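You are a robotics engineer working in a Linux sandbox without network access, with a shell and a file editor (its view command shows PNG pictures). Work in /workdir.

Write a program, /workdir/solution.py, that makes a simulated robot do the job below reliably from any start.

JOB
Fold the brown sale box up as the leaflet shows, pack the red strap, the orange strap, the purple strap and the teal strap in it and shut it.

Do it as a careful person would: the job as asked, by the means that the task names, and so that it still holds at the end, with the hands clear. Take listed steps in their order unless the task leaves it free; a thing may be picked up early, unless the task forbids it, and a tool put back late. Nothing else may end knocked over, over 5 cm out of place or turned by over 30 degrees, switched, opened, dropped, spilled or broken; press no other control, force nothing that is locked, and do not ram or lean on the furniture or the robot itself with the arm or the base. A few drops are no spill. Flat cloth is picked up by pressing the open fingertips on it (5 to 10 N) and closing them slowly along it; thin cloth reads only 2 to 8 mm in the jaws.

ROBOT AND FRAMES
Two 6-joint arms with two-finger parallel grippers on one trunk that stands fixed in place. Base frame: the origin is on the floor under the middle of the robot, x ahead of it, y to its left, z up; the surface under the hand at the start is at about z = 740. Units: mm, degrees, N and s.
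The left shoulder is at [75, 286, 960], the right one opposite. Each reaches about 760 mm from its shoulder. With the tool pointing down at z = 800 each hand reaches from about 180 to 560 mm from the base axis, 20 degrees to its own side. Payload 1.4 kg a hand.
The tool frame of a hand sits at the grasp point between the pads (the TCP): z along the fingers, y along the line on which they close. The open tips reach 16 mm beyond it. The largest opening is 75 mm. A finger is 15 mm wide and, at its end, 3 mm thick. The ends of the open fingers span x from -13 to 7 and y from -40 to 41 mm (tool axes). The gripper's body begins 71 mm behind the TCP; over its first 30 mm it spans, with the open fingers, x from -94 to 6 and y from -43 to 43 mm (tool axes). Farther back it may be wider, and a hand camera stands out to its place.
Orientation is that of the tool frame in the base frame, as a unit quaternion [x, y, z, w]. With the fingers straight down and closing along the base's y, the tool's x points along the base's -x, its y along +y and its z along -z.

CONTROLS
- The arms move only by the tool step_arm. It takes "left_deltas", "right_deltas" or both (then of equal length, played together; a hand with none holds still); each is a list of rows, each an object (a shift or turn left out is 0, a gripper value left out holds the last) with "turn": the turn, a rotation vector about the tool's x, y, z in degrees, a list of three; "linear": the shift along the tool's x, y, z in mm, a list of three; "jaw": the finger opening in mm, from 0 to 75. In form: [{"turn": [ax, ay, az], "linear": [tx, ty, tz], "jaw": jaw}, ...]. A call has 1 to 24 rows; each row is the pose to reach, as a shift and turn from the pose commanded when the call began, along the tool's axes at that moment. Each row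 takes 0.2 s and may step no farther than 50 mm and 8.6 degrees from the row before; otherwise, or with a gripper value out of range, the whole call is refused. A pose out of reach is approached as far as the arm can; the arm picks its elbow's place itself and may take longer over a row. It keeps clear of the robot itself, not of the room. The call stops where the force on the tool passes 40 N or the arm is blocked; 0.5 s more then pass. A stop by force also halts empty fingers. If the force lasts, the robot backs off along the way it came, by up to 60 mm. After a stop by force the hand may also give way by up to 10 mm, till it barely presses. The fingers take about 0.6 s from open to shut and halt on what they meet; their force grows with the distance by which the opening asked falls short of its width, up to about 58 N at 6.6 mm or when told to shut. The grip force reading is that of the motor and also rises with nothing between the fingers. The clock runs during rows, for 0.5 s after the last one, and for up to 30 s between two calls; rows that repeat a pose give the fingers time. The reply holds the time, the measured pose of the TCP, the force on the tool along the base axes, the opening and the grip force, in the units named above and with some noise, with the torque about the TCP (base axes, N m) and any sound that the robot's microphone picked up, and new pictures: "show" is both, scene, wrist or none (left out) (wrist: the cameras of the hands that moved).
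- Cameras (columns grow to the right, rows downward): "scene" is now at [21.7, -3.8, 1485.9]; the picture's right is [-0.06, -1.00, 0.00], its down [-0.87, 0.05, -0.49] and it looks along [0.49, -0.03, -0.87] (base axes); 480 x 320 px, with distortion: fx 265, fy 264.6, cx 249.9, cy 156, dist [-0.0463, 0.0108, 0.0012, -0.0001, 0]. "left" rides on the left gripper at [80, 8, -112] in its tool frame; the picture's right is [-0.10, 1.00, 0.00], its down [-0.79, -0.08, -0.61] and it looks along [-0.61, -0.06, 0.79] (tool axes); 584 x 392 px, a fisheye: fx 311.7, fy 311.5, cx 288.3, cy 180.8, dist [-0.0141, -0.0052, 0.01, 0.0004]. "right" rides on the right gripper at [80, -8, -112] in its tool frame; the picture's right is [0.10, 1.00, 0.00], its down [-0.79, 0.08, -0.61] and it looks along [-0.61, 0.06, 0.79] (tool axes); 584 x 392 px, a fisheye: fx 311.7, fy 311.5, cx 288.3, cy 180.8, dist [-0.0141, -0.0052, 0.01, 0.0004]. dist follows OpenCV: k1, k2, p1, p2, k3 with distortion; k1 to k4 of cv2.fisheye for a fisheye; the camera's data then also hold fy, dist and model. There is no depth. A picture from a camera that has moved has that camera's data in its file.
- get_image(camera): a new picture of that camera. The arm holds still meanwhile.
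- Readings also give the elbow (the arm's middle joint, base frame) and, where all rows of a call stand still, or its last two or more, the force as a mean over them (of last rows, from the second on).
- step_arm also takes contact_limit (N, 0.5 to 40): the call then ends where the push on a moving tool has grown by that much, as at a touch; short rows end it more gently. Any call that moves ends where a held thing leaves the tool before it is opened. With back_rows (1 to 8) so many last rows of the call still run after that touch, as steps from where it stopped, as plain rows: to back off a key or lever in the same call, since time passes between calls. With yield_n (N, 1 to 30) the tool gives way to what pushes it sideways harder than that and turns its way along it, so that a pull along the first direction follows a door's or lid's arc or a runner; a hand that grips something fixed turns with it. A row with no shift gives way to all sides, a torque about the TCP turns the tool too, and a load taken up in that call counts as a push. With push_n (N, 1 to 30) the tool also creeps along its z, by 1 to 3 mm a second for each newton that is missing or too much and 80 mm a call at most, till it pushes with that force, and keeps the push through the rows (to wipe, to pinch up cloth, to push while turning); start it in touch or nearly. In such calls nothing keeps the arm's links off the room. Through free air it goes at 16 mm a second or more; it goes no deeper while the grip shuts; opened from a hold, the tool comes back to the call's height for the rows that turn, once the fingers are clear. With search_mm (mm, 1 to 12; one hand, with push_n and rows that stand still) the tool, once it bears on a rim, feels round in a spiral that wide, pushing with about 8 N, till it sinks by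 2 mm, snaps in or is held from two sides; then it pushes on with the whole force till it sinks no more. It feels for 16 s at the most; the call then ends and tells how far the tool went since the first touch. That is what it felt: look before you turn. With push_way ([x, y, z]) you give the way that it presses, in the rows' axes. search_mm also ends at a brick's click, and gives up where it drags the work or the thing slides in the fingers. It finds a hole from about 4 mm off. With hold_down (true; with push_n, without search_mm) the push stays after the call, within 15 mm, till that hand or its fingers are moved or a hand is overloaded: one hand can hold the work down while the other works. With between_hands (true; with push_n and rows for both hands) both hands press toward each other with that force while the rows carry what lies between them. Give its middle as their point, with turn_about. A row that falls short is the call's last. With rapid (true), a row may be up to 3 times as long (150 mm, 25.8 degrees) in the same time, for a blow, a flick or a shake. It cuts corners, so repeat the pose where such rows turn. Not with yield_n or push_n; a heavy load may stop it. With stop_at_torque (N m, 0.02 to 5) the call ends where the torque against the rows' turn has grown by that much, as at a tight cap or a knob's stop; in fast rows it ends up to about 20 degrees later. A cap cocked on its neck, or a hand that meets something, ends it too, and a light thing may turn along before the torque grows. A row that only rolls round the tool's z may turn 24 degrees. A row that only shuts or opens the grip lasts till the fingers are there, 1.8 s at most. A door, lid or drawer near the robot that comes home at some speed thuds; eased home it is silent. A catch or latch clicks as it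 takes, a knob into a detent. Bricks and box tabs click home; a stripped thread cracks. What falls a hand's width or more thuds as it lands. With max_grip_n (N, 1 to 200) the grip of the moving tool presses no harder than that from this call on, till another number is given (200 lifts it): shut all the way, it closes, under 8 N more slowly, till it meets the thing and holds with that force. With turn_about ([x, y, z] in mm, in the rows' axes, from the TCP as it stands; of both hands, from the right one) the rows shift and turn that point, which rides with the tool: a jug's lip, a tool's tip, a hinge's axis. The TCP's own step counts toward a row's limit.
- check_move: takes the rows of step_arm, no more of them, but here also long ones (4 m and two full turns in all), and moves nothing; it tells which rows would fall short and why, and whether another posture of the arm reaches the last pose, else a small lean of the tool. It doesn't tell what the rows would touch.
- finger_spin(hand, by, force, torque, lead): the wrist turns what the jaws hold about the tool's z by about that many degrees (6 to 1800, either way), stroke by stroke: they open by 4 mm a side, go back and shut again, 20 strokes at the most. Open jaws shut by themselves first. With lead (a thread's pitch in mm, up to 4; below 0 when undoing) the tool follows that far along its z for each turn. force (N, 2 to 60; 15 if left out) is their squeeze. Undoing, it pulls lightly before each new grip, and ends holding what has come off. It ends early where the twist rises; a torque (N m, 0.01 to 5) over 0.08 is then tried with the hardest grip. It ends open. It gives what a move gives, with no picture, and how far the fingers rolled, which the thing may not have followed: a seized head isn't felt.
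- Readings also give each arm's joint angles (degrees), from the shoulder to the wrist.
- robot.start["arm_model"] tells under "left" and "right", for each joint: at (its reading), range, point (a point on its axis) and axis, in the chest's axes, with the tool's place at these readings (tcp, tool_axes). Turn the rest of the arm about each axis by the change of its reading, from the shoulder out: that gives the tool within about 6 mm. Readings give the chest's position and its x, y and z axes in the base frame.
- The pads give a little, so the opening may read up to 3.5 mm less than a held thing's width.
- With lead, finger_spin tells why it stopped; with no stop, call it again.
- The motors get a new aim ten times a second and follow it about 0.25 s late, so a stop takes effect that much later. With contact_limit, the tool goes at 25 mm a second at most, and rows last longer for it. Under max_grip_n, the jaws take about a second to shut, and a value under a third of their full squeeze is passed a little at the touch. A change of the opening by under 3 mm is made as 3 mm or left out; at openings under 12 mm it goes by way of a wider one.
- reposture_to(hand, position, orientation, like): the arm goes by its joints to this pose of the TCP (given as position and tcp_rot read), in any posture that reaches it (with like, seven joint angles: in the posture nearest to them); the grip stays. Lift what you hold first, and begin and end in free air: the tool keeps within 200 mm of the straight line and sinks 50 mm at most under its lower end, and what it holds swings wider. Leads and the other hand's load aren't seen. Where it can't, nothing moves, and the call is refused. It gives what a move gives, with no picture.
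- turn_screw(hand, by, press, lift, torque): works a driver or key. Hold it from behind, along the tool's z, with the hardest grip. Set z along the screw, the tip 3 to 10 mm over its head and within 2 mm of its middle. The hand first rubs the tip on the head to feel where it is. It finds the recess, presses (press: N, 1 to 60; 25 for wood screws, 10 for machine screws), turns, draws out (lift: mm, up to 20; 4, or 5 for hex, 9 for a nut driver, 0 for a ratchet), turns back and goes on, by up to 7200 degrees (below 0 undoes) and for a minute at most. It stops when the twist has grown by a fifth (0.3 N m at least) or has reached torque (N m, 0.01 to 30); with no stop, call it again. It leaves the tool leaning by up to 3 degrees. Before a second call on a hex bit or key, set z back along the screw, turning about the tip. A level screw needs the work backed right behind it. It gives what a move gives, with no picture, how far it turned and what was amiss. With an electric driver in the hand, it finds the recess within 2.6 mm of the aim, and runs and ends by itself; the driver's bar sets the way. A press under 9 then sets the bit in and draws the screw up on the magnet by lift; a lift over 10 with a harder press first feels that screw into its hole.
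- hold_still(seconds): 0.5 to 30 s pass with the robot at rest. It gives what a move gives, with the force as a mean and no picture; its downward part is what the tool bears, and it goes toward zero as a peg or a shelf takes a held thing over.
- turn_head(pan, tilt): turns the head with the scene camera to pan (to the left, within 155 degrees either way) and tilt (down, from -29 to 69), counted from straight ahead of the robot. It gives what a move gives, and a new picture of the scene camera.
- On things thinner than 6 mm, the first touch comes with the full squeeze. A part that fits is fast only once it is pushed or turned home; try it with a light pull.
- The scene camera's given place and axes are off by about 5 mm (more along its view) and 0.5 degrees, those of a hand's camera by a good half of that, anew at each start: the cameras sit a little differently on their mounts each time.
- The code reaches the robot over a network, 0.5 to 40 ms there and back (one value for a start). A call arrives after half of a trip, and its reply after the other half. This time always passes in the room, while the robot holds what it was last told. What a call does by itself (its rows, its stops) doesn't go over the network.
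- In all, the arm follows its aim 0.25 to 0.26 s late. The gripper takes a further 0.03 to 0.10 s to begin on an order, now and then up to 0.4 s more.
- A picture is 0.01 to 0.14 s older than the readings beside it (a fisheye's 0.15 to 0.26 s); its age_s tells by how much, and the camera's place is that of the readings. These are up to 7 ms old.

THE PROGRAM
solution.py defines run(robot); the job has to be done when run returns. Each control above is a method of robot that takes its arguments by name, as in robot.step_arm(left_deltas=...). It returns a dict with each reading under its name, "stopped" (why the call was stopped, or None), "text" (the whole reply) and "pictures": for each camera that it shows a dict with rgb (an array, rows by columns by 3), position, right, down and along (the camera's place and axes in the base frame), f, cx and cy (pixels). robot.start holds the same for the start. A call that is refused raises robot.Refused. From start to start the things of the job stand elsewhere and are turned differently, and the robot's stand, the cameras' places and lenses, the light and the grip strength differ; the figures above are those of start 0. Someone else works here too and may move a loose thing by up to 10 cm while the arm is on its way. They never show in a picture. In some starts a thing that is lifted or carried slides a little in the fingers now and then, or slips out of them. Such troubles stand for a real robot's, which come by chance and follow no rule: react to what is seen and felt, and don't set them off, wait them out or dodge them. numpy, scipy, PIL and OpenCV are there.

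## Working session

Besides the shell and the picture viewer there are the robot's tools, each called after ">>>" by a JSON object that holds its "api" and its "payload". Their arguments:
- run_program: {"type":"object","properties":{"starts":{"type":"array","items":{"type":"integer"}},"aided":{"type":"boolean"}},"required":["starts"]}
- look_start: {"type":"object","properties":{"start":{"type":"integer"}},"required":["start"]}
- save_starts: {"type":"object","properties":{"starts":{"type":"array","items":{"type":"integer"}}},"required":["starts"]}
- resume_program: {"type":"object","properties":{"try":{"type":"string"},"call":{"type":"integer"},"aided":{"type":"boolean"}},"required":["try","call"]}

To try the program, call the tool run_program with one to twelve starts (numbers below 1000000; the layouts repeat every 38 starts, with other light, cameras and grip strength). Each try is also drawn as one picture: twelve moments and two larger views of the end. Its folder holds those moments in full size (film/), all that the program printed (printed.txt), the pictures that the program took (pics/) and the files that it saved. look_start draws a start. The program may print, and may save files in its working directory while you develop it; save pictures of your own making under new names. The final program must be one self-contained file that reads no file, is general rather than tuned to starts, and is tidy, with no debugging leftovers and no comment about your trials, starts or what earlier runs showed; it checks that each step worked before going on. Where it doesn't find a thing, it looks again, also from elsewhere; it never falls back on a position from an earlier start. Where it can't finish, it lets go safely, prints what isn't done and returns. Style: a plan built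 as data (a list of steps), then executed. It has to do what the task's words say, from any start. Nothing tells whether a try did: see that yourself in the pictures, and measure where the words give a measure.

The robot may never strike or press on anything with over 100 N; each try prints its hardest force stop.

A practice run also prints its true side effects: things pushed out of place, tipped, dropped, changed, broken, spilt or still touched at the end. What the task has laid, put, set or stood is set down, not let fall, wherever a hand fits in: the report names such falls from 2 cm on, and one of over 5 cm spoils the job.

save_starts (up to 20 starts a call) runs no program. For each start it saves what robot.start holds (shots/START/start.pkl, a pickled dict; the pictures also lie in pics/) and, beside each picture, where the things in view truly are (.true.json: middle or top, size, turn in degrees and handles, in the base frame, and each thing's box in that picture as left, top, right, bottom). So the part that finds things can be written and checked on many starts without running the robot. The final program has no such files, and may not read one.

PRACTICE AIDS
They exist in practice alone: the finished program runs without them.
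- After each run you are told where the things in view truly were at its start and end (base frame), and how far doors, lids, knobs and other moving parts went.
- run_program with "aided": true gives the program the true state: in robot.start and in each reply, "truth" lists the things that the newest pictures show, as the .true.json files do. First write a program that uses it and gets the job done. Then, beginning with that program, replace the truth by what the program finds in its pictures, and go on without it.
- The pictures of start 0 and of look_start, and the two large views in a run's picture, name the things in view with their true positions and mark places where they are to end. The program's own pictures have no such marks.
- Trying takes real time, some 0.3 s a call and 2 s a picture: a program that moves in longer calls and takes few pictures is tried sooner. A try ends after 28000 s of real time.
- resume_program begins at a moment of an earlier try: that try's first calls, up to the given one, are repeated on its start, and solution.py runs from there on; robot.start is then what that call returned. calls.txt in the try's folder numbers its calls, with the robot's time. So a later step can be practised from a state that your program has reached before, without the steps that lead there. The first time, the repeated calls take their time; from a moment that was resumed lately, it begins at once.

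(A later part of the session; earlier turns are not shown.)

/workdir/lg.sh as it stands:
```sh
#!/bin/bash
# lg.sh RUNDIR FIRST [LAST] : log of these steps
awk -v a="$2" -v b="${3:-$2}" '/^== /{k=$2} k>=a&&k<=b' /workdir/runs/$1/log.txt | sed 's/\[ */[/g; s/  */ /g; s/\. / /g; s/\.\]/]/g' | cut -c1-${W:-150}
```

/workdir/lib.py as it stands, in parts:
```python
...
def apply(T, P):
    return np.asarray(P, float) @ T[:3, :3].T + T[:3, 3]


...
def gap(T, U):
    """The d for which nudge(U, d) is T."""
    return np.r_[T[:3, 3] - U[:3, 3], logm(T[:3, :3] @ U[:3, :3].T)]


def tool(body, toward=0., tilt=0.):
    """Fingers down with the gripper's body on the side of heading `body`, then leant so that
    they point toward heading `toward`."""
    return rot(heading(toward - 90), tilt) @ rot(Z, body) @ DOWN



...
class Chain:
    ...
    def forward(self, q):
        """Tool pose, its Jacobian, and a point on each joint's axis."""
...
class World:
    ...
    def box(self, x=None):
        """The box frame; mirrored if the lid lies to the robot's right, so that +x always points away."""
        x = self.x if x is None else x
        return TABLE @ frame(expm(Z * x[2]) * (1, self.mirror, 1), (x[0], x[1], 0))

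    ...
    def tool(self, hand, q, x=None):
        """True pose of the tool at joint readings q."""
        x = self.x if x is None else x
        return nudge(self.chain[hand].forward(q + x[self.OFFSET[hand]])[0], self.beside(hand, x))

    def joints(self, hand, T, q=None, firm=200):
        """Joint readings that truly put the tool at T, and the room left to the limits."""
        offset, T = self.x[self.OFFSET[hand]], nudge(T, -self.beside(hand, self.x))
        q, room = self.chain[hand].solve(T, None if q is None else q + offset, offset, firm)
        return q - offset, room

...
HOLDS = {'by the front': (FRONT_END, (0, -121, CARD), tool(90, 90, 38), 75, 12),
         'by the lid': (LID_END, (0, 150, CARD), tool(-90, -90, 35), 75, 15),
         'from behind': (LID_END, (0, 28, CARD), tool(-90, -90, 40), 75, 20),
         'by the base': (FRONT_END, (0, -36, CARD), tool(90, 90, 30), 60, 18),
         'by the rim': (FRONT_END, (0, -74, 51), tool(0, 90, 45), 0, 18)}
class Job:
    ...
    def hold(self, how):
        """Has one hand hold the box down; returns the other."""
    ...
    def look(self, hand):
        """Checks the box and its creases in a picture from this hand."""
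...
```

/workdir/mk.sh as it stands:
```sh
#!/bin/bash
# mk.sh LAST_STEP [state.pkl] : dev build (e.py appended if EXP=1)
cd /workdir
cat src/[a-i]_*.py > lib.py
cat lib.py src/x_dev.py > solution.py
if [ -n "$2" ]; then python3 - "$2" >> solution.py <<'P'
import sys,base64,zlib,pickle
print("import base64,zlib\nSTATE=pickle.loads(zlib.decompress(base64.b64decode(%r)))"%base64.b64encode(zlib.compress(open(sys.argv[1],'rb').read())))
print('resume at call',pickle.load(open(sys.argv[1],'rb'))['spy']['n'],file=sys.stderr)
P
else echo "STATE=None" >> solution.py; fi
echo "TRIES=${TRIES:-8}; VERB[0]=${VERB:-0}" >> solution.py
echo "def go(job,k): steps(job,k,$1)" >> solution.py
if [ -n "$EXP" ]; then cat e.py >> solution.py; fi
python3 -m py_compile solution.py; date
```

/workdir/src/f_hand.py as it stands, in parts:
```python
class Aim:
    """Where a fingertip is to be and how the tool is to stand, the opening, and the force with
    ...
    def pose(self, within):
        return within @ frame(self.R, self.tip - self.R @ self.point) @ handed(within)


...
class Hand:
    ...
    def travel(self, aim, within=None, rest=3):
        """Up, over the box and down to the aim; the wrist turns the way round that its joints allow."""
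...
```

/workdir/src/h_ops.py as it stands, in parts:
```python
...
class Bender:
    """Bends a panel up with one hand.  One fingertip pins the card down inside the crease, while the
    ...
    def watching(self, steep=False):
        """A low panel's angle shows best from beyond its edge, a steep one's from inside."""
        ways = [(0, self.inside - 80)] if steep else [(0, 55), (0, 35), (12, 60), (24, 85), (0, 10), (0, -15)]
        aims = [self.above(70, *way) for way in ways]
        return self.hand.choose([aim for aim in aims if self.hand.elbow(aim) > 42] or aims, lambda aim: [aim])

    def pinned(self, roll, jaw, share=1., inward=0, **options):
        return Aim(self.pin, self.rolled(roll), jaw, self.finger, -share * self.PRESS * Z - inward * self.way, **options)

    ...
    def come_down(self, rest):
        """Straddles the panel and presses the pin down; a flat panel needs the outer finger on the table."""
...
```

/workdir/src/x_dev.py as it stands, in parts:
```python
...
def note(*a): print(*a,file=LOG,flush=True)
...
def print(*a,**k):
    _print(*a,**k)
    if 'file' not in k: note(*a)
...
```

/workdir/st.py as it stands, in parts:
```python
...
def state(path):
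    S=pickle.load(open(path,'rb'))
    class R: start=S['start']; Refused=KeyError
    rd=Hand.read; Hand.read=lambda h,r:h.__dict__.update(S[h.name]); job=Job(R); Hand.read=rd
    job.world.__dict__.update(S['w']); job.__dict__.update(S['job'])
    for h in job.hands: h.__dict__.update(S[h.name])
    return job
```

>>> {"api": "run_program", "payload": {"starts": [3,10,13,14,15,18], "aided": true}}

```text
start 3: the program ran to its end; ended at 1124 s after 605 calls; force stops 1, the hardest at 40 N; side effects: none; picture: runs/121_start3/film.png
truly, at the start (base frame, mm): brown sale box middle [320.0, -61.0, 741.0], turned 20.0 degrees; red strap middle [523.0, 338.0, 750.0], turned 161.0 degrees; brown sale box inside top [320.0, -59.0, 743.0], turned 20.0 degrees; orange strap middle [388.0, 264.0, 750.0], turned 174.0 degrees; purple strap middle [371.0, -340.0, 750.0], turned 49.0 degrees; teal strap middle [455.0, -472.0, 750.0], turned -26.0 degrees; brown sale box back wall middle [281.0, 44.0, 741.0], turned to -0.0 degrees (shut 90.0, open 0.0); brown sale box left front ear middle [260.0, -203.0, 741.0], turned to -0.0 degrees (shut 90.0, open 0.0); brown sale box lid middle [244.0, 143.0, 741.0], turned to -0.0 degrees (shut 90.0, open 0.0); brown sale box front wall middle [359.0, -165.0, 741.0], turned to -0.0 degrees (shut 90.0, open 0.0); brown sale box wall top middle [369.0, -191.0, 741.0], turned to -0.0 degrees (shut 90.0, open 0.0); brown sale box right back ear middle [381.0, 80.0, 741.0], turned to 0.0 degrees (shut 90.0, open 0.0); brown sale box left side middle [221.0, -98.0, 741.0], turned to 0.0 degrees (shut 90.0, open 0.0); brown sale box right lid wing middle [333.0, 180.0, 741.0], turned to 0.0 degrees (shut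 90.0, open 0.0); brown sale box left back ear middle [182.0, 6.0, 741.0], turned to 0.0 degrees (shut 90.0, open 0.0); brown sale box inner wall middle [379.0, -217.0, 741.0], turned to -0.0 degrees (shut 90.0, open 0.0)
truly, at the end (base frame, mm): brown sale box middle [402.0, -89.0, 741.0], turned -4.0 degrees; red strap middle [428.0, -63.0, 753.0], turned 107.0 degrees; brown sale box inside top [402.0, -87.0, 743.0], turned -4.0 degrees; orange strap middle [376.0, -59.0, 753.0], turned 132.0 degrees; purple strap middle [425.0, -121.0, 753.0], turned 101.0 degrees; teal strap middle [368.0, -117.0, 753.0], turned 39.0 degrees; brown sale box left front ear middle [344.0, -169.0, 766.0], turned to 89.6 degrees (shut 90.0, open 0.0); brown sale box wall top middle [396.0, -172.0, 790.0], turned to 90.8 degrees (shut 90.0, open 0.0); brown sale box front wall middle [396.0, -176.0, 766.0], turned to 89.4 degrees (shut 90.0, open 0.0); brown sale box inner wall middle [396.0, -169.0, 766.0], turned to 88.4 degrees (shut 90.0, open 0.0); brown sale box left side middle [320.0, -84.0, 766.0], turned to 89.6 degrees (shut 90.0, open 0.0); brown sale box left lid wing middle [324.0, -82.0, 768.0], turned to 87.8 degrees (shut 90.0, open 0.0); brown sale box lid middle [402.0, -84.0, 787.0], turned to 91.9 degrees (shut 90.0, open 0.0); blue cable middle [319.0, -605.0, 743.0]; blue plug middle [414.0, -582.0, 747.0], turned -90.0 degrees; brown sale box right lid wing middle [478.0, -92.0, 768.0], turned to 93.2 degrees (shut 90.0, open 0.0)
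truly, parts that move: brown sale box back wall turns from 90 (shut) to 0 (open) degrees: -0 at the start, -0.5 to 90.6 on the way, 90.6 at the end; brown sale box left front ear turns from 90 (shut) to 0 (open) degrees: -0 at the start, -32 to 167.3 on the way, 89.6 at the end; brown sale box lid turns from 90 (shut) to 0 (open) degrees: -0 at the start, -3 to 91.9 on the way, 91.9 at the end; brown sale box front wall turns from 90 (shut) to 0 (open) degrees: -0 at the start, -0.1 to 90.6 on the way, 89.4 at the end; brown sale box wall top turns from 90 (shut) to 0 (open) degrees: -0 at the start, -0.2 to 97.4 on the way, 90.8 at the end; brown sale box right back ear turns from 90 (shut) to 0 (open) degrees: 0 at the start, -31.8 to 172 on the way, 91.9 at the end; brown sale box left side turns from 90 (shut) to 0 (open) degrees: 0 at the start, 0 to 150.3 on the way, 89.6 at the end; brown sale box right lid wing turns from 90 (shut) to 0 (open) degrees: 0 at the start, 0 to 171 on the way, 93.2 at the end
Trouble in "fold the near side up": stopped in row 4 (right hand): the force on the tool passed its limit at 40 N (the readings are from after the stop); the commanded pose is now the measured one

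start 10: the program ran to its end; ended at 1303 s after 682 calls; force stops 1, the hardest at 40 N; side effects: none; picture: runs/121_start10/film.png
truly, at the start (base frame, mm): brown sale box middle [486.0, -52.0, 741.0], turned -178.0 degrees; red strap middle [370.0, 278.0, 750.0], turned -118.0 degrees; brown sale box inside top [486.0, -54.0, 743.0], turned -178.0 degrees; orange strap middle [595.0, 251.0, 750.0], turned 139.0 degrees; purple strap middle [395.0, -474.0, 750.0], turned 54.0 degrees; teal strap middle [559.0, -474.0, 750.0], turned -100.0 degrees; brown sale box right lid wing middle [396.0, -275.0, 741.0], turned to 0.0 degrees (shut 90.0, open 0.0); brown sale box right back ear middle [383.0, -165.0, 741.0], turned to 0.0 degrees (shut 90.0, open 0.0); brown sale box right front ear middle [377.0, 58.0, 741.0], turned to -0.0 degrees (shut 90.0, open 0.0); brown sale box right side middle [380.0, -55.0, 741.0], turned to 0.0 degrees (shut 90.0, open 0.0); brown sale box lid middle [492.0, -269.0, 741.0], turned to 0.0 degrees (shut 90.0, open 0.0); brown sale box back wall middle [489.0, -163.0, 741.0], turned to -0.0 degrees (shut 90.0, open 0.0); brown sale box front wall middle [483.0, 59.0, 741.0], turned to -0.0 degrees (shut 90.0, open 0.0); brown sale box wall top middle [482.0, 87.0, 741.0], turned to -0.0 degrees (shut 90.0, open 0.0); brown sale box lid flap middle [495.0, -370.0, 741.0], turned to 0.0 degrees (shut 90.0, open 0.0); brown sale box inner wall middle [481.0, 115.0, 741.0], turned to 0.0 degrees (shut 90.0, open 0.0)
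truly, at the end (base frame, mm): brown sale box middle [408.0, 19.0, 741.0], turned -176.0 degrees; red strap middle [429.0, 52.0, 753.0], turned -160.0 degrees; brown sale box inside top [408.0, 17.0, 743.0], turned -176.0 degrees; orange strap middle [370.0, 51.0, 753.0], turned 103.0 degrees; purple strap middle [437.0, -9.0, 753.0], turned 132.0 degrees; teal strap middle [376.0, -17.0, 753.0], turned -29.0 degrees; brown sale box wall top middle [401.0, 102.0, 790.0], turned to 90.6 degrees (shut 90.0, open 0.0); brown sale box front wall middle [401.0, 105.0, 766.0], turned to 89.4 degrees (shut 90.0, open 0.0); brown sale box inner wall middle [402.0, 98.0, 766.0], turned to 88.5 degrees (shut 90.0, open 0.0); brown sale box lid flap middle [402.0, 92.0, 764.0], turned to 96.7 degrees (shut 90.0, open 0.0); brown sale box right back ear middle [360.0, -64.0, 766.0], turned to 99.1 degrees (shut 90.0, open 0.0); brown sale box back wall middle [415.0, -67.0, 766.0], turned to 90.4 degrees (shut 90.0, open 0.0); brown sale box right side middle [327.0, 12.0, 766.0], turned to 89.8 degrees (shut 90.0, open 0.0); brown sale box right lid wing middle [331.0, 11.0, 768.0], turned to 87.8 degrees (shut 90.0, open 0.0); brown sale box lid middle [408.0, 14.0, 787.0], turned to 92.0 degrees (shut 90.0, open 0.0); brown sale box left back ear middle [468.0, -60.0, 766.0], turned to 90.0 degrees (shut 90.0, open 0.0)
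truly, parts that move: brown sale box right lid wing turns from 90 (shut) to 0 (open) degrees: 0 at the start, 0 to 96.2 on the way, 87.8 at the end; brown sale box right back ear turns from 90 (shut) to 0 (open) degrees: 0 at the start, -31.2 to 172 on the way, 99.1 at the end; brown sale box right front ear turns from 90 (shut) to 0 (open) degrees: -0 at the start, -30.9 to 172 on the way, 89.6 at the end; brown sale box right side turns from 90 (shut) to 0 (open) degrees: 0 at the start, 0 to 150 on the way, 89.8 at the end; brown sale box lid turns from 90 (shut) to 0 (open) degrees: 0 at the start, -0.7 to 92 on the way, 92 at the end; brown sale box back wall turns from 90 (shut) to 0 (open) degrees: -0 at the start, -1.2 to 90.4 on the way, 90.4 at the end; brown sale box front wall turns from 90 (shut) to 0 (open) degrees: -0 at the start, -0.2 to 91.5 on the way, 89.4 at the end; brown sale box wall top turns from 90 (shut) to 0 (open) degrees: -0 at the start, -0 to 97 on the way, 90.6 at the end
Trouble in "fold the far side up": stopped in row 1 (left hand): the arm was blocked (hand on something outside); the commanded pose is now the measured one
Trouble in "fold the far side up": stopped in row 14 (right hand): the force on the tool passed its limit at 40 N (the readings are from after the stop); the commanded pose is now the measured one
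Trouble in "fold the far side up": the box has slid away
Trouble in "crease the near wing": right hand out of reach, approached as far as the arm can: row 10 (row 10: the arm would meet the robot's body; short by 3.0 mm and 1.0 degrees)

start 13: the program ran to its end; ended at 1065 s after 569 calls; force stops 1, the hardest at 40 N; side effects: none; picture: runs/121_start13/film.png
truly, at the start (base frame, mm): brown sale box middle [345.0, -121.0, 741.0], turned 8.0 degrees; red strap middle [468.0, 271.0, 750.0], turned -33.0 degrees; brown sale box inside top [345.0, -119.0, 743.0], turned 8.0 degrees; orange strap middle [312.0, 317.0, 750.0], turned 73.0 degrees; purple strap middle [283.0, -417.0, 750.0], turned -105.0 degrees; teal strap middle [393.0, -394.0, 750.0], turned 39.0 degrees; brown sale box inner wall middle [369.0, -286.0, 741.0], turned to 0.0 degrees (shut 90.0, open 0.0); brown sale box wall top middle [365.0, -259.0, 741.0], turned to -0.0 degrees (shut 90.0, open 0.0); brown sale box back wall middle [330.0, -11.0, 741.0], turned to -0.0 degrees (shut 90.0, open 0.0); brown sale box lid middle [315.0, 94.0, 741.0], turned to 0.0 degrees (shut 90.0, open 0.0); brown sale box left back ear middle [225.0, -26.0, 741.0], turned to 0.0 degrees (shut 90.0, open 0.0); brown sale box left lid wing middle [219.0, 84.0, 741.0], turned to 0.0 degrees (shut 90.0, open 0.0); brown sale box front wall middle [361.0, -231.0, 741.0], turned to -0.0 degrees (shut 90.0, open 0.0); brown sale box left front ear middle [256.0, -247.0, 741.0], turned to -0.0 degrees (shut 90.0, open 0.0); brown sale box right front ear middle [466.0, -217.0, 741.0], turned to -0.0 degrees (shut 90.0, open 0.0); brown sale box right lid wing middle [409.0, 111.0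, 741.0], turned to 0.0 degrees (shut 90.0, open 0.0)
truly, at the end (base frame, mm): brown sale box middle [407.0, -130.0, 741.0], turned -1.0 degrees; red strap middle [434.0, -101.0, 753.0], turned -75.0 degrees; brown sale box inside top [407.0, -129.0, 743.0], turned -1.0 degrees; orange strap middle [373.0, -98.0, 753.0], turned 22.0 degrees; purple strap middle [433.0, -160.0, 753.0], turned -30.0 degrees; teal strap middle [374.0, -164.0, 753.0], turned 100.0 degrees; brown sale box left front ear middle [353.0, -213.0, 766.0], turned to 89.6 degrees (shut 90.0, open 0.0); brown sale box wall top middle [405.0, -214.0, 791.0], turned to 90.5 degrees (shut 90.0, open 0.0); brown sale box front wall middle [405.0, -217.0, 766.0], turned to 89.4 degrees (shut 90.0, open 0.0); brown sale box inner wall middle [405.0, -210.0, 766.0], turned to 88.7 degrees (shut 90.0, open 0.0); brown sale box left side middle [325.0, -129.0, 766.0], turned to 89.6 degrees (shut 90.0, open 0.0); brown sale box left lid wing middle [329.0, -127.0, 768.0], turned to 87.8 degrees (shut 90.0, open 0.0); brown sale box lid middle [407.0, -126.0, 787.0], turned to 92.0 degrees (shut 90.0, open 0.0); brown sale box left back ear middle [354.0, -47.0, 766.0], turned to 92.3 degrees (shut 90.0, open 0.0); brown sale box right lid wing middle [482.0, -130.0, 768.0], turned to 95.9 degrees (shut 90.0, open 0.0); brown sale box right side middle [488.0, -132.0, 766.0], turned to 89.5 degrees (shut 90.0, open 0.0)
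truly, parts that move: brown sale box inner wall turns from 90 (shut) to 0 (open) degrees: 0 at the start, 0 to 109.6 on the way, 88.7 at the end; brown sale box wall top turns from 90 (shut) to 0 (open) degrees: -0 at the start, -0.1 to 97.1 on the way, 90.5 at the end; brown sale box back wall turns from 90 (shut) to 0 (open) degrees: -0 at the start, -0.1 to 38.4 on the way, 37.6 at the end; brown sale box lid turns from 90 (shut) to 0 (open) degrees: 0 at the start, -1.1 to 92 on the way, 92 at the end; brown sale box left back ear turns from 90 (shut) to 0 (open) degrees: 0 at the start, -33.3 to 172 on the way, 92.3 at the end; brown sale box left lid wing turns from 90 (shut) to 0 (open) degrees: 0 at the start, 0 to 95.8 on the way, 87.8 at the end; brown sale box front wall turns from 90 (shut) to 0 (open) degrees: -0 at the start, -0.1 to 90.6 on the way, 89.4 at the end; brown sale box left front ear turns from 90 (shut) to 0 (open) degrees: -0 at the start, -33 to 165.5 on the way, 89.6 at the end
Trouble in "fold the near side up": stopped in row 3 (right hand): the force on the tool passed its limit at 40 N (the readings are from after the stop); the commanded pose is now the measured one

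start 14: the program ran to its end; ended at 1063 s after 559 calls; force stops 0; side effects: none; picture: runs/121_start14/film.png
truly, at the start (base frame, mm): brown sale box middle [473.0, 5.0, 741.0], turned 22.0 degrees; red strap middle [637.0, 258.0, 750.0], turned 97.0 degrees; brown sale box inside top [472.0, 7.0, 743.0], turned 22.0 degrees; orange strap middle [507.0, 345.0, 750.0], turned -94.0 degrees; purple strap middle [451.0, -418.0, 750.0], turned -54.0 degrees; teal strap middle [450.0, -303.0, 750.0], turned -171.0 degrees; brown sale box left lid wing middle [302.0, 174.0, 741.0], turned to 0.0 degrees (shut 90.0, open 0.0); brown sale box left back ear middle [333.0, 68.0, 741.0], turned to 0.0 degrees (shut 90.0, open 0.0); brown sale box left front ear middle [417.0, -139.0, 741.0], turned to -0.0 degrees (shut 90.0, open 0.0); brown sale box lid middle [392.0, 207.0, 741.0], turned to 0.0 degrees (shut 90.0, open 0.0); brown sale box back wall middle [432.0, 108.0, 741.0], turned to -0.0 degrees (shut 90.0, open 0.0); brown sale box left side middle [375.0, -34.0, 741.0], turned to 0.0 degrees (shut 90.0, open 0.0); brown sale box lid flap middle [354.0, 301.0, 741.0], turned to 0.0 degrees (shut 90.0, open 0.0); brown sale box wall top middle [525.0, -124.0, 741.0], turned to -0.0 degrees (shut 90.0, open 0.0); brown sale box front wall middle [515.0, -98.0, 741.0], turned to -0.0 degrees (shut 90.0, open 0.0); brown sale box inner wall middle [535.0, -149.0, 741.0], turned to 0.0 degrees (shut 90.0, open 0.0)
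truly, at the end (base frame, mm): brown sale box middle [398.0, -91.0, 741.0], turned -3.0 degrees; red strap middle [427.0, -61.0, 753.0], turned 43.0 degrees; brown sale box inside top [398.0, -90.0, 743.0], turned -3.0 degrees; orange strap middle [365.0, -56.0, 753.0], turned -149.0 degrees; teal strap middle [366.0, -121.0, 753.0], turned -127.0 degrees; brown sale box left front ear middle [341.0, -171.0, 766.0], turned to 89.6 degrees (shut 90.0, open 0.0); brown sale box wall top middle [393.0, -175.0, 791.0], turned to 88.3 degrees (shut 90.0, open 0.0); brown sale box front wall middle [393.0, -178.0, 766.0], turned to 89.4 degrees (shut 90.0, open 0.0); brown sale box inner wall middle [393.0, -171.0, 767.0], turned to 90.8 degrees (shut 90.0, open 0.0); brown sale box left side middle [316.0, -86.0, 766.0], turned to 89.6 degrees (shut 90.0, open 0.0); brown sale box left lid wing middle [321.0, -84.0, 768.0], turned to 87.8 degrees (shut 90.0, open 0.0); brown sale box lid middle [398.0, -87.0, 787.0], turned to 92.0 degrees (shut 90.0, open 0.0); brown sale box right lid wing middle [473.0, -94.0, 768.0], turned to 95.0 degrees (shut 90.0, open 0.0); brown sale box right side middle [480.0, -96.0, 766.0], turned to 89.5 degrees (shut 90.0, open 0.0); blue cable middle [419.0, -605.0, 743.0]; brown sale box left back ear middle [349.0, -7.0, 766.0], turned to 93.3 degrees (shut 90.0, open 0.0)
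truly, parts that move: brown sale box left lid wing turns from 90 (shut) to 0 (open) degrees: 0 at the start, 0 to 102.9 on the way, 87.8 at the end; brown sale box left back ear turns from 90 (shut) to 0 (open) degrees: 0 at the start, -30.6 to 172 on the way, 93.3 at the end; brown sale box left front ear turns from 90 (shut) to 0 (open) degrees: -0 at the start, -30.3 to 171.9 on the way, 89.6 at the end; brown sale box lid turns from 90 (shut) to 0 (open) degrees: 0 at the start, -0.7 to 92 on the way, 92 at the end; brown sale box back wall turns from 90 (shut) to 0 (open) degrees: -0 at the start, -0.8 to 38.5 on the way, 37.5 at the end; brown sale box left side turns from 90 (shut) to 0 (open) degrees: 0 at the start, 0 to 149.7 on the way, 89.6 at the end; brown sale box lid flap turns from 90 (shut) to 0 (open) degrees: 0 at the start, 0 to 172 on the way, 97.5 at the end; brown sale box wall top turns from 90 (shut) to 0 (open) degrees: -0 at the start, -0 to 96.8 on the way, 88.3 at the end
Trouble in "pack the red strap": the red strap is not in the fingers

start 15: the program ran to its end; ended at 990 s after 524 calls; force stops 0; side effects: none; picture: runs/121_start15/film.png
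truly, at the start (base frame, mm): brown sale box middle [439.0, -37.0, 741.0], turned 1.0 degrees; red strap middle [546.0, 335.0, 750.0], turned 125.0 degrees; brown sale box inside top [439.0, -35.0, 743.0], turned 1.0 degrees; orange strap middle [372.0, 367.0, 750.0], turned -130.0 degrees; purple strap middle [358.0, -297.0, 750.0], turned -154.0 degrees; teal strap middle [541.0, -286.0, 750.0], turned 104.0 degrees; brown sale box left front ear middle [334.0, -150.0, 741.0], turned to -0.0 degrees (shut 90.0, open 0.0); brown sale box left back ear middle [332.0, 73.0, 741.0], turned to 0.0 degrees (shut 90.0, open 0.0); brown sale box left lid wing middle [341.0, 183.0, 741.0], turned to 0.0 degrees (shut 90.0, open 0.0); brown sale box left side middle [333.0, -38.0, 741.0], turned to 0.0 degrees (shut 90.0, open 0.0); brown sale box front wall middle [440.0, -148.0, 741.0], turned to -0.0 degrees (shut 90.0, open 0.0); brown sale box back wall middle [438.0, 74.0, 741.0], turned to -0.0 degrees (shut 90.0, open 0.0); brown sale box wall top middle [440.0, -176.0, 741.0], turned to -0.0 degrees (shut 90.0, open 0.0); brown sale box lid middle [437.0, 180.0, 741.0], turned to 0.0 degrees (shut 90.0, open 0.0); brown sale box inner wall middle [441.0, -204.0, 741.0], turned to 0.0 degrees (shut 90.0, open 0.0); brown sale box lid flap middle [436.0, 282.0, 741.0], turned to 0.0 degrees (shut 90.0, open 0.0)
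truly, at the end (base frame, mm): brown sale box middle [402.0, -86.0, 741.0], turned -3.0 degrees; red strap middle [432.0, -58.0, 753.0], turned 75.0 degrees; brown sale box inside top [402.0, -84.0, 743.0], turned -3.0 degrees; orange strap middle [372.0, -56.0, 753.0], turned 169.0 degrees; purple strap middle [428.0, -118.0, 753.0], turned -109.0 degrees; brown sale box left front ear middle [346.0, -167.0, 766.0], turned to 89.6 degrees (shut 90.0, open 0.0); brown sale box wall top middle [398.0, -170.0, 790.0], turned to 90.7 degrees (shut 90.0, open 0.0); brown sale box front wall middle [398.0, -173.0, 766.0], turned to 89.4 degrees (shut 90.0, open 0.0); brown sale box inner wall middle [398.0, -166.0, 766.0], turned to 88.5 degrees (shut 90.0, open 0.0); brown sale box left side middle [320.0, -82.0, 766.0], turned to 89.6 degrees (shut 90.0, open 0.0); brown sale box left lid wing middle [324.0, -80.0, 768.0], turned to 87.8 degrees (shut 90.0, open 0.0); brown sale box lid middle [402.0, -81.0, 787.0], turned to 92.1 degrees (shut 90.0, open 0.0); blue cable middle [369.0, -605.0, 743.0]; brown sale box right lid wing middle [477.0, -87.0, 768.0], turned to 94.6 degrees (shut 90.0, open 0.0); blue plug middle [464.0, -582.0, 747.0], turned -90.0 degrees; brown sale box right side middle [483.0, -90.0, 766.0], turned to 89.5 degrees (shut 90.0, open 0.0)
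truly, parts that move: brown sale box left front ear turns from 90 (shut) to 0 (open) degrees: -0 at the start, -31.3 to 165.5 on the way, 89.6 at the end; brown sale box left back ear turns from 90 (shut) to 0 (open) degrees: 0 at the start, -31.6 to 172 on the way, 93.2 at the end; brown sale box left lid wing turns from 90 (shut) to 0 (open) degrees: 0 at the start, 0 to 95.2 on the way, 87.8 at the end; brown sale box left side turns from 90 (shut) to 0 (open) degrees: 0 at the start, 0 to 150 on the way, 89.6 at the end; brown sale box front wall turns from 90 (shut) to 0 (open) degrees: -0 at the start, -0.2 to 90.6 on the way, 89.4 at the end; brown sale box back wall turns from 90 (shut) to 0 (open) degrees: -0 at the start, -0.3 to 38.5 on the way, 37.7 at the end; brown sale box wall top turns from 90 (shut) to 0 (open) degrees: -0 at the start, -0 to 97.5 on the way, 90.7 at the end; brown sale box lid turns from 90 (shut) to 0 (open) degrees: 0 at the start, -0.7 to 92.1 on the way, 92.1 at the end

start 18: the program ran to its end; ended at 1144 s after 626 calls; force stops 0; side effects: none; picture: runs/121_start18/film.png
truly, at the start (base frame, mm): brown sale box middle [433.0, 29.0, 741.0], turned 28.0 degrees; red strap middle [649.0, 359.0, 750.0], turned -164.0 degrees; brown sale box inside top [432.0, 31.0, 743.0], turned 28.0 degrees; orange strap middle [536.0, 395.0, 750.0], turned 37.0 degrees; purple strap middle [516.0, -264.0, 750.0], turned 165.0 degrees; teal strap middle [327.0, -182.0, 750.0], turned -103.0 degrees; brown sale box left side middle [340.0, -21.0, 741.0], turned to 0.0 degrees (shut 90.0, open 0.0); brown sale box left front ear middle [394.0, -120.0, 741.0], turned to -0.0 degrees (shut 90.0, open 0.0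); brown sale box front wall middle [486.0, -69.0, 741.0], turned to -0.0 degrees (shut 90.0, open 0.0); brown sale box left lid wing middle [244.0, 177.0, 741.0], turned to 0.0 degrees (shut 90.0, open 0.0); brown sale box left back ear middle [287.0, 76.0, 741.0], turned to 0.0 degrees (shut 90.0, open 0.0); brown sale box lid middle [330.0, 220.0, 741.0], turned to -0.0 degrees (shut 90.0, open 0.0); brown sale box wall top middle [499.0, -93.0, 741.0], turned to -0.0 degrees (shut 90.0, open 0.0); brown sale box back wall middle [380.0, 127.0, 741.0], turned to -0.0 degrees (shut 90.0, open 0.0); brown sale box inner wall middle [513.0, -117.0, 741.0], turned to 0.0 degrees (shut 90.0, open 0.0); brown sale box lid flap middle [281.0, 309.0, 741.0], turned to 0.0 degrees (shut 90.0, open 0.0)
truly, at the end (base frame, mm): brown sale box middle [404.0, -90.0, 741.0], turned 0.0 degrees; red strap middle [433.0, -59.0, 753.0], turned 145.0 degrees; brown sale box inside top [404.0, -88.0, 743.0], turned 0.0 degrees; orange strap middle [378.0, -61.0, 753.0], turned -19.0 degrees; purple strap middle [432.0, -122.0, 753.0], turned -152.0 degrees; teal strap middle [371.0, -124.0, 753.0], turned -80.0 degrees; brown sale box left front ear middle [351.0, -173.0, 766.0], turned to 89.6 degrees (shut 90.0, open 0.0); brown sale box wall top middle [403.0, -173.0, 791.0], turned to 90.4 degrees (shut 90.0, open 0.0); brown sale box front wall middle [403.0, -176.0, 766.0], turned to 89.4 degrees (shut 90.0, open 0.0); blue cable middle [369.0, -505.0, 743.0]; brown sale box inner wall middle [403.0, -169.0, 766.0], turned to 88.7 degrees (shut 90.0, open 0.0); brown sale box left side middle [322.0, -89.0, 766.0], turned to 89.6 degrees (shut 90.0, open 0.0); brown sale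 box left lid wing middle [326.0, -87.0, 768.0], turned to 87.8 degrees (shut 90.0, open 0.0); blue plug middle [464.0, -482.0, 747.0], turned -90.0 degrees; brown sale box lid middle [404.0, -85.0, 787.0], turned to 92.0 degrees (shut 90.0, open 0.0); red cable middle [367.0, -594.0, 743.0]
truly, parts that move: brown sale box left side turns from 90 (shut) to 0 (open) degrees: 0 at the start, 0 to 150.5 on the way, 89.6 at the end; brown sale box left front ear turns from 90 (shut) to 0 (open) degrees: -0 at the start, -32.8 to 166.2 on the way, 89.6 at the end; brown sale box front wall turns from 90 (shut) to 0 (open) degrees: -0 at the start, -0.1 to 91.5 on the way, 89.4 at the end; brown sale box left lid wing turns from 90 (shut) to 0 (open) degrees: 0 at the start, 0 to 104.5 on the way, 87.8 at the end; brown sale box left back ear turns from 90 (shut) to 0 (open) degrees: 0 at the start, -33.1 to 172 on the way, 93.4 at the end; brown sale box lid turns from 90 (shut) to 0 (open) degrees: -0 at the start, -0.7 to 92 on the way, 92 at the end; brown sale box wall top turns from 90 (shut) to 0 (open) degrees: -0 at the start, -0 to 96.5 on the way, 90.4 at the end; brown sale box back wall turns from 90 (shut) to 0 (open) degrees: -0 at the start, -0.7 to 38.1 on the way, 37.2 at the end
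```

```bash
cd /workdir; python3 pst.py 121 | grep -v "^T\|^FL"; ./lg.sh 121_start3 4 | head -24;  ./lg.sh 121_start13 4 | head -24
```

```text
S+ 121_start18 trim  0.0 el 56 Fout -5         out  2.2 z -4.2 slide  1.4 w66 a1  6 a2 7
S+ 121_start10 trim 16.0 el 57 Fout -9         out  1.2 z -4.9 slide -1.5 w66 a1  8 a2 8
S+ 121_start3  trim  8.0 el 56 Fout -6         out  0.8 z -2.2 slide  3.6 w63 a1  5 a2 56
S+ 121_start14 trim  0.0 el 60 Fout -4         out  0.6 z -4.2 slide  3.6 w62 a1  5 a2 57
S+ 121_start13 trim  0.0 el 58 Fout -7         out  0.2 z -1.1 slide  4.3 w64 a1  6 a2 59
S+ 121_start15 trim  0.0 el 59 Fout -2         out  1.3 z -6.2 slide  1.7 w64 a1  6 a2 60
S+ 121_start18 trim  0.0 el 56 Fout -6         out  0.1 z -4.0 slide  3.4 w65 a1 16 a2 72
S- 121_start14 trim  0.0 el126 Fout -0         out  7.7 z -5.8 slide -4.5 w70 a1  5 a2 5
S- 121_start10 trim  0.0 el108 Fout -0         out  6.8 z -6.0 slide -4.3 w72 a1  4 a2 49
S- 121_start3  trim  0.0 el124 Fout -5         out 10.1 z -4.9 slide -3.7 w67 a1  6 a2 52
S- 121_start13 trim  0.0 el128 Fout -7         out  7.4 z -4.8 slide -0.3 w67 a1  5 a2 57
S- 121_start18 trim  0.0 el126 Fout -7         out  8.2 z -4.7 slide -4.5 w69 a1  4 a2 57
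S- 121_start15 trim  0.0 el126 Fout -2         out 11.6 z -7.8 slide -5.0 w68 a1  5 a2 62
S- 121_start14 trim  0.0 el126 Fout -2         out  9.2 z -6.5 slide -4.3 w68 a1 13 a2 72
W+ 121_start14 trim  0.0 el 58 Fout -9         out  0.3 z -0.9 slide  6.3 w63 a1  6 a2 2
W+ 121_start10 trim  0.0 el 81 Fout -4         out  1.3 z -5.4 slide  6.9 w58 a1  8 a2 6
W+ 121_start18 trim  0.0 el 67 Fout -4         out  0.6 z -5.0 slide  4.5 w62 a1  6 a2 6
W+ 121_start13 trim  0.0 el 56 Fout -11        out -0.4 z -3.8 slide  1.9 w68 a1  7 a2 10
W+ 121_start3  trim  0.0 el 68 Fout -3         out -2.7 z -6.0 slide  4.9 w63 a1  6 a2 18
W+ 121_start15 trim  0.0 el 60 Fout -9         out -2.5 z -1.1 slide  7.6 w64 a1  7 a2 20
W+ 121_start10 trim  0.0 el 82 Fout -2         out  2.3 z -6.1 slide  0.1 w64 a1  9 a2 60
W+ 121_start14 trim  0.0 el 57 Fout -13        out -1.6 z -1.1 slide  8.3 w62 a1  9 a2 72
W+ 121_start18 trim  0.0 el 67 Fout -5         out -1.7 z -5.0 slide  6.3 w62 a1 14 a2 78
W+ 121_start13 trim  0.0 el 58 Fout -8         out  1.3 z -6.0 slide  1.0 w67 a1 19 a2 86
W- 121_start18 trim  0.0 el126 Fout -8         out 10.3 z -5.9 slide -3.6 w69 a1  7 a2 7
W- 121_start3  trim  0.0 el126 Fout -6         out 11.4 z -7.5 slide -2.8 w70 a1  7 a2 7
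W- 121_start15 trim  0.0 el123 Fout -3         out 12.0 z -6.2 slide -4.4 w66 a1  6 a2 15
W- 121_start13 trim  0.0 el117 Fout -7         out 10.3 z -6.6 slide -3.7 w68 a1  6 a2 23
W- 121_start10 trim  0.0 el139 Fout -0         out 11.4 z -7.9 slide -3.3 w69 a1  8 a2 60
W- 121_start14 trim  0.0 el123 Fout 1          out  7.7 z -5.6 slide -4.3 w70 a1  7 a2 61
W- 121_start18 trim  0.0 el126 Fout -5         out 11.3 z -6.4 slide -4.2 w68 a1 14 a2 74
W- 121_start3  trim  0.0 el126 Fout -5         out 12.9 z -8.3 slide -4.1 w68 a1 14 a2 84
W- 121_start15 trim  0.0 el121 Fout -2         out  5.0 z -5.4 slide -3.5 w71 a1 21 a2 95
== 4 fold the near side up | call 143 t247 
 v23 r 1.00/1.00 box [392.8 -87.7 0 ] err [0.8 2.3 0 ] FE+ ?(-13) 
 v24 r 0.99/0.99 box [391.9 -89.6 0.1] err [-0.1 0.4 0.1] FE+ ?(-13) 
 153 r d[-10.1 -3.9 -4.9] F[5 -1 29] w74 g0 
 trim 0.0 elbow 124
 154 r d[-6.4 -2.8 -2.9] F[-3 -0 27] w67 g4 S- 6
 158 r d[5.2 1.2 -1.7] F[-6 -2 28] w60 g8 S- 52
 160 r d[-0.6 -0.3 0.5] F[1 2 -1] w75 g0 S- 22
 v25 r 1.00/1.00 box [391.6 -88.5 0.1] err [0.6 1.5 0.1] FE+ ?(-13) S- 23(22) 
 169 r d[-3.3 -0.9 -4.1] F[-3 -1 29] w75 g0 
 170 r d[-1.9 0.2 -2.6] F[-3 -2 28] w70 g11 
 173 r d[4.6 1.1 -1.7] F[-6 -1 28] w54 g7 S- 79
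 175 r d[0.8 0.3 0 ] F[2 1 0] w75 g0 S- 38
 v26 r 1.00/1.00 box [391.9 -87.7 0 ] err [0.9 2.3 0 ] FE+ ?(-13) S- 39(38) 
 !! stop 185 stopped in row 4 (right hand): the force on the tool passed its limit at 40 r [303.1, -117.7, 760.1] F[-1.2, -0.1, -0.9]
Trouble in "fold the near side up": stopped in row 4 (right hand): the force on the tool passed its limit at 40 N (the readings are from after the sto
 v27 s 0.98/0.98 box [392.7 -89.3 -0.1] err [0.7 0.7 -0.1] FE+ -11(-13) S- 37(38) 
 v28 l 0.98 box [391.1 -91.6 -0.3] err [-0.9 -1.6 -0.3] 
 197 l d[-3.7 3.1 -2.7] F[-1 -2 14] w75 g0 
 v29 r 1.00/1.00 box [391.3 -90.3 -0.1] err [-0.7 -0.3 -0.1] S- 40(38) 
 207 r d[-8.7 -3.7 -3.4] F[1 -0 28] w75 g0 
 208 r d[-5.2 -2.6 -2 ] F[-3 0 28] w60 g2 S- 49
 211 r d[-2.7 -2 -1.6] F[-4 -1 24] w15 g8 FE- -9 S- 139 BE- -9
 213 r d[-2.7 1.3 0.5] F[2 3 -1] w75 g0 FE- 0 S- 73 BE- 0
== 4 fold the near side up | call 115 t212 
 v23 r 1.00/1.00 box [396 -120.4 0.8] err [1 3.6 -0.2] FE+ ?(-13) 
 v24 r 0.99/0.99 box [396.4 -122.5 0.7] err [1.4 1.5 -0.3] FE+ ?(-13) 
 125 r d[-8.7 -1.8 -4.4] F[7 1 27] w74 g0 
 trim 0.0 elbow 128
 !! stop 126 stopped in row 3 (right hand): the force on the tool passed its limit at 40 r [300.4, -158.5, 758.6] F[0.1, 1.4, 0.1]
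Trouble in "fold the near side up": stopped in row 3 (right hand): the force on the tool passed its limit at 40 N (the readings are from after the sto
 v25 s 0.99/0.99 box [397.2 -124.4 0.6] err [2.2 0.6 -0.4] FE+ -11(-13) S- 3(0) 
 v26 l 0.98 box [395.8 -125.2 0.8] err [0.8 -0.2 -0.2] 
 138 l d[-3.2 1.3 -2.4] F[1 0 16] w75 g0 
 v27 r 1.00 box [396.4 -123.3 0.8] err [1.4 1.7 -0.2] 
 v28 r 1.00 box [396.7 -124.9 0.5] err [1.7 0.1 -0.5] 
 146 r d[-7.4 -0.8 -4.8] F[7 -0 28] w74 g0 
 trim 0.0 elbow 128
 147 r d[-7.1 -0.1 -4.4] F[-4 0 27] w67 g6 S- 5
 150 r d[5.7 1.1 -2.1] F[-5 -1 27] w59 g8 S- 57
 152 r d[0.4 0.9 -1.6] F[2 2 -2] w75 g0 S- 25
 v29 r 1.00/1.00 box [396.6 -123.6 0.6] err [1.6 1.4 -0.4] S- 26(25) 
 159 r d[-4.7 -0.7 -4.8] F[-1 1 27] w75 g0 
 160 r d[-1.7 1 -3.1] F[-3 1 27] w71 g11 
 163 r d[-2 0.4 -1.4] F[-2 -1 24] w44 g0 S- 89
 165 r d[0.4 -1 1.1] F[3 1 -1] w75 g0 S- 42
 v30 r 1.00/1.00 box [396.7 -122.8 0.6] err [1.7 2.2 -0.4] S- 42(42) 
 175 r d[-7.6 -2.9 -5.7] F[-1 -0 26] w74 g0 
```

```bash
cd /workdir; ./lg.sh 121_start10 3 | head -90
```

```text
== 3 fold the far side up | call 48 t89 
 v11 r 1.00 box [394.9 27.2 -1.6] err [1.9 1.2 -0.6] 
 55 r d[-3.1 1.3 -3.6] F[1 -1 16] w74 g0 
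 v12 l 1.00 box [394.4 24.4 -1.9] err [1.4 -0.6 -0.9] 
 v13 l 0.98 box [393.6 23.7 -1.9] err [0.6 -1.3 -0.9] 
 64 l d[0.9 -3.4 -5.7] F[-6 1 27] w74 g0 
 trim 16.0 elbow 55
 65 l d[1.7 -1 -5.4] F[4 1 23] w64 g7 S+ 5
 !! stop 66 stopped in row 14 (left hand): the arm was blocked (hand on something outsi l [466.7, 43.4, 778.9] F[-2.0, 1.8, 2.9]
 !! stop 69 stopped in row 1 (left hand): the arm was blocked (hand on something outsid l [466.5, 45.0, 778.4] F[-2.5, 2.1, 2.3]
Trouble in "fold the far side up": stopped in row 1 (left hand): the arm was blocked (hand on something outside); the commanded pose is now the measur
 v14 s 0.99/0.99 box [392.2 26.7 -1.1] err [3.2 -0.3 -0.1] S+ 1(3) 
 v15 r 1.00 box [390.8 27.4 -1.1] err [1.8 0.4 -0.1] 
 82 r d[-4.3 3.7 -2.9] F[1 -2 16] w74 g0 
 v16 l 1.00 box [390.9 25.7 -1.2] err [1.9 -1.3 -0.2] 
 v17 l 0.96 box [390.4 24.8 -1.3] err [1.4 -2.2 -0.3] 
 91 l d[1.2 -3.9 -4.9] F[-9 -1 28] w74 g0 
 trim 16.0 elbow 57
 92 l d[-0.3 -2.2 -5.6] F[4 1 24] w66 g9 S+ 8
 !! stop 93 stopped in row 14 (right hand): the force on the tool passed its limit at 4 r [388.0, -113.8, 767.1] F[-1.0, -0.9, 0.6]
Trouble in "fold the far side up": stopped in row 14 (right hand): the force on the tool passed its limit at 40 N (the readings are from after the sto
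 v18 s 0.99/0.99 box [386 27.3 0.8] err [3 -0.7 -0.2] S+ 23(26) 
 v19 r 0.99 box [384.5 28.2 0.7] err [1.5 0.2 -0.3] 
 106 r d[-4.7 2.7 -2.7] F[-1 -0 17] w74 g0 
 v20 l 1.00/1.00 box [384.2 27.2 0.6] err [1.2 -0.8 -0.4] S+ 26(26) 
 117 l d[1.6 -1.3 -5.1] F[-2 -0 28] w75 g0 
 118 l d[1.1 0.5 -4.8] F[3 2 23] w64 g10 
 !! stop 119 stopped in row 14 (left hand): the held thing left the tool; the commanded 
 !! stop 122 stopped in row 1 (left hand): the arm was blocked (hand on something outsid l [460.6, 46.6, 785.2] F[-2.6, 2.5, 4.2]
 125 l d[-6.1 -1.1 -9.9] F[6 0 24] w38 g0 box-16+2+2° S+ 42
 v21 l 1.00/0.98 box [373.9 29.5 2.7] err [6.9 -0.5 -0.3] S+ 44(42) 
 134 l d[-1.9 -3.5 -6.1] F[-1 1 27] w75 g0 
 135 l d[-0.9 -0.2 -4.5] F[1 -0 24] w60 g1 S+ 49
 136 l d[-7.3 -1.5 -10 ] F[4 2 25] w15 g6 BE+ -6 S+ 138 FE+ -6
 137 l d[0.3 -0.7 -0.8] F[-6 -3 -1] w75 g0 BE+ -0 S+ 71 FE+ -0
 v22 l 1.00/0.98 box [372.2 29.4 3 ] err [5.2 -0.6 -1 ] S+ 71(71) 
Trouble in "fold the far side up": the box has slid away
 v23 s 0.99 box [369 29.4 3.2] err [2 -0.6 -0.8] 
 v24 l 0.96 box [368.4 29.6 3.1] err [1.4 -0.4 -0.9] 
 v25 r 0.93 box [368.9 29.2 3.1] err [1.9 -0.8 -0.9] 
 v26 l 0.97 box [401.8 24.8 1.5] err [1.8 0.8 -0.5] 
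 v27 r 0.95 box [401.9 23.8 1.2] err [1.9 -0.2 -0.8] 
 v28 r 0.99 box [401.1 24.9 1.4] err [1.1 0.9 -0.6] 
 165 r d[-4.6 2.1 -2.8] F[0 0 16] w75 g0 
 v29 l 0.97/0.95 box [401.7 22.6 1 ] err [1.7 -1.4 -1 ] S+ 72(71) 
 169 l d[-1.9 -0.2 -0.8] F[-6 -4 2] w32 g0 S+ 59
 170 l d[20.1 0.4 13.9] F[10 1 11] w2 g32 S+ 96
 171 l d[16 -1.4 8.6] F[7 -0 27] w2 g32 
 172 l d[1.1 0.2 0.2] F[4 2 0] w75 g0 S+ 71
 v30 l 0.92/0.99 box [401.5 20.6 1.4] err [2.5 -3.4 -0.6] S+ 72(71) FE+ ?(-0) BE+ -1(-0) 
 176 l d[3 -0.4 1.6] F[5 1 5] w0 g35 BE+ -3 S+ 137 FE+ -3
 177 l d[-4.1 -2.7 -7.1] F[7 1 25] w0 g35 BE+ -22 S+ 147 FE+ -22
 178 l d[-1.4 -1.5 -2.5] F[1 -0 0] w75 g0 BE+ -8 S+ 83 FE+ -8
 v31 l 1.00/1.00 box [402.1 19.8 1.4] err [3.1 -4.2 -0.6] S+ 85(83) FE+ ?(-8) BE+ -9(-8) 
 182 l d[-1.1 -0.7 0.8] F[4 -1 5] w0 g35 BE+ -13 S+ 142 FE+ -13
 183 l d[-8.5 -3.8 -10.2] F[6 2 25] w0 g35 BE+ -31 S+ 150 FE+ -31
 184 l d[-1.7 -0.1 -2.8] F[4 1 -0] w74 g0 BE+ -13 S+ 87 FE+ -13
 v32 l 0.99/0.99 box [401.9 19.4 1.5] err [2.9 -4.6 -0.5] S+ 88(87) FE+ ?(-13) BE+ -15(-13) 
```

```bash
cd /workdir; sed -n 64,70p runs/121_start10/calls.txt | cut -c1-300; sed -n 93,94p runs/121_start10/calls.txt | cut -c1-300; cat st.py; cat dry.py | head -30
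```

```text
64 118.8 s step_arm
65 122.0 s step_arm
66 125.9 s step_arm
67 126.8 s reposture_to
68 127.5 s reposture_to
69 128.8 s step_arm
70 129.6 s reposture_to
93 174.3 s step_arm
94 175.1 s reposture_to
import pickle,os,numpy as np
os.system('cat /workdir/src/[a-i]_*.py > /workdir/lib.py')
from lib import *
np.set_printoptions(precision=1,suppress=True,linewidth=200)
def state(path):
    S=pickle.load(open(path,'rb'))
    class R: start=S['start']; Refused=KeyError
    rd=Hand.read; Hand.read=lambda h,r:h.__dict__.update(S[h.name]); job=Job(R); Hand.read=rd
    job.world.__dict__.update(S['w']); job.__dict__.update(S['job'])
    for h in job.hands: h.__dict__.update(S[h.name])
    return job
"""kinematic dry run: least room per step for given work places"""
import sys; from st import *
import lib
least={}
def fake_play(rows,**o):
    for h in rows: h.q=h.goal; h.sent=h.goal; h.width=np.clip(h.jaw,0,75) if not h.carries else 50; h.clicks=1
lib.play=fake_play
_j=World.joints; cur=[None]; inrows=[0]
_rows=Hand.rows
def rows(h,aims,within=None,rest=3,exact=True):
    inrows[0]=exact
    try: return _rows(h,aims,within,rest,exact)
    finally: inrows[0]=0
Hand.rows=rows
def joints(w,hand,T,q=None,firm=200):
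    o=_j(w,hand,T,q,firm)
    if inrows[0] and o[1]<least.get(cur[0],(99,))[0]:
        f=sys._getframe(); names=[]
        while f: names.append((f.f_code.co_name,f.f_lineno)); f=f.f_back
        least[cur[0]]=(o[1],hand[0],[n for n in names if n[0] not in('joints','rows','go','<module>','<lambda>','<listcomp>','run1')][0][0],np.degrees(o[0]).round().astype(int))
    return o
World.joints=joints; Hand.settle=lambda *a,**k:None
def run1(path,x,y,mirror,yaw=0):
    job=state(path); w=job.world; w.mirror=mirror; w.x[:3]=x,y*mirror,np.radians(yaw); job.work=w.x[:3].copy(); least.clear()
    job.look=lambda h:None; job.survey=lambda:None; lib.flap_is_out=lambda *a:False
    for h in job.hands: h.post=None
    seqs={3:[0,28,57,81,87],4:[0,24,45,76,84,88],5:[0,20],6:[-14,60,90],7:[-14,60,90],8:[-14,60,90],9:[-14,60,90],10:[88,88],11:[88,88],12:[0,89],13:[0,28,57,80,88],14:[0,28,57,80,88],15:[0,28,45],16:[0,17,17,38],21:[38,0,38,90,91,90,91]}
    for k,seq in seqs.items():
        it=iter(seq)
        def angle(name):
```

```bash
cd /workdir; cat > t1.py <<'E'
from st import *
job=state('runs/121_start10/s03.pkl'); w=job.world; h=job.left; o=job.right
print(np.degrees(w.x[3:9]),np.degrees(w.x[9:15]))
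e,pl,R,jaw,f=HOLDS['by the lid']; T=Aim(pl,R,jaw).pose(w.box()); q,_=w.joints('right',T); print(np.degrees(q)); print(o.chain.forward(q)[2], T[:3,3])
b=Bender(h,'side+',-30,90,44,True)
for tilt in (0,16):
  b.upright=tool(90,90,tilt)
  for roll in (0,10,20,30,40):
    T=b.pinned(roll,60).pose(w.box()); q,r=w.joints('left',T); print(tilt,roll,np.degrees(q),round(r),h.chain.forward(q)[2][3:].ravel(),apply(T,[(-94,0,-71),(-94,0,-101)]).ravel())
E
python3 t1.py; ls runs/121_start10/pics | sed -n 10,20p
```

```text
[ 0.1  0.2  0.7 -0.3  0.9  2.1] [ 0.  -1.   1.7  3.3  0.3  0.1]
[ 19.7  30.2 123.6   8.1  57.6 -64.5]
[[  60.  -300.   919.3]
 [  78.8 -293.3  960.2]
 [ 203.7 -248.6 1188.5]
 [ 356.5 -193.9  995.3]
 [ 413.6 -173.5  937.3]
 [ 380.7 -165.2  896.7]] [ 391.5 -130.   759.6]
0 0 [ 34.6  69.9  45.2  64.3  89.  -59.2] 24 [ 484.2    7.4 1001.   517.2  -15.3  927.4  484.6    6.4  891.7] [484.7 -44.  829.8 484.7 -44.  859.8]
0 10 [ 36.6  58.5  67.5  45.2  94.7 -57.5] 43 [ 444.    14.3 1002.5  484.3  -15.6  935.3  459.     6.8  894.5] [469.1 -43.6 833.7 463.9 -43.4 863.2]
0 20 [ 38.9  51.3  83.1  29.  100.9 -56.5] 59 [404.8  21.6 996.9 450.6 -15.5 937.3 433.2   7.3 892.7] [453.1 -43.1 834.8 442.9 -42.8 863. ]
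0 30 [ 41.4  46.7  95.5  13.4 107.6 -56.3] 62 [367.5  29.1 984.4 417.4 -14.9 933.4 408.    7.8 886.4] [437.2 -42.6 833.1 422.2 -42.1 859.1]
0 40 [ 43.9  44.6 105.6  -2.5 114.6 -57.2] 61 [333.1  36.8 965.4 385.6 -13.7 923.9 384.1   8.2 875.7] [421.8 -42.1 828.7 402.5 -41.5 851.7]
16 0 [ 30.   58.9  65.7  47.2  75.  -62.8] 41 [ 477.4   59.2 1006.9  520.3   34.4  939.4  486.2   43.6  899.9] [485.4 -21.4 854.1 485.6 -13.1 882.9]
16 10 [ 31.9  49.9  83.2  29.7  80.1 -61.9] 56 [ 435.    66.1 1006.6  485.5   34.7  947.5  459.    44.1  902.6] [465.6 -20.8 857.6 460.8 -12.4 886. ]
16 20 [ 34.2  43.7  97.2  13.4  85.8 -61.7] 56 [394.   73.3 998.8 450.   35.4 949.3 431.8  44.7 900.4] [445.5 -20.2 857.7 435.9 -11.6 884.8]
16 30 [ 36.6  40.  108.8  -2.8  91.8 -62.3] 56 [355.4  80.7 984.  414.9  36.5 944.8 405.2  45.2 893.4] [425.7 -19.6 854.2 411.6 -10.8 879.2]
16 40 [ 39.2  38.9 118.4 -19.6  98.1 -63.9] 54 [320.2  88.  962.5 381.4  38.2 934.3 380.2  45.6 881.8] [406.8 -19.  847.3 388.6 -10.1 869.4]
007_scene.png
009_left.json
009_left.png
012_left.json
012_left.png
015_left.json
015_left.png
019_right.json
019_right.png
021_right.json
021_right.png
```

```bash
cd /workdir; cat > e.py <<'E'
def go(job,k):
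    S=job.robot
    b=Bender(job.hold('by the lid'),'side+',-30,90,44,True); h=b.hand
    h.travel(b.watching()); job.look(h); b.come_down(0)
    for roll in (10,20,28,34,39,44):
        try: h.go(b.pinned(roll,60,inward=3,speed=50))
        except Trouble as t: print(t)
        note(roll,'q',np.degrees(h.q),'sent-q',np.degrees(h.sent-h.q),'F',h.force,h.other.force,gap(h.chain.forward(h.sent)[0],h.reading)*(1,1,1,57,57,57))
        if roll>30: S.get_image(camera='scene')
E
EXP=1 ./mk.sh 3 runs/121_start10/s03.pkl
```

```text
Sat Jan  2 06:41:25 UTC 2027resume at call 48
```

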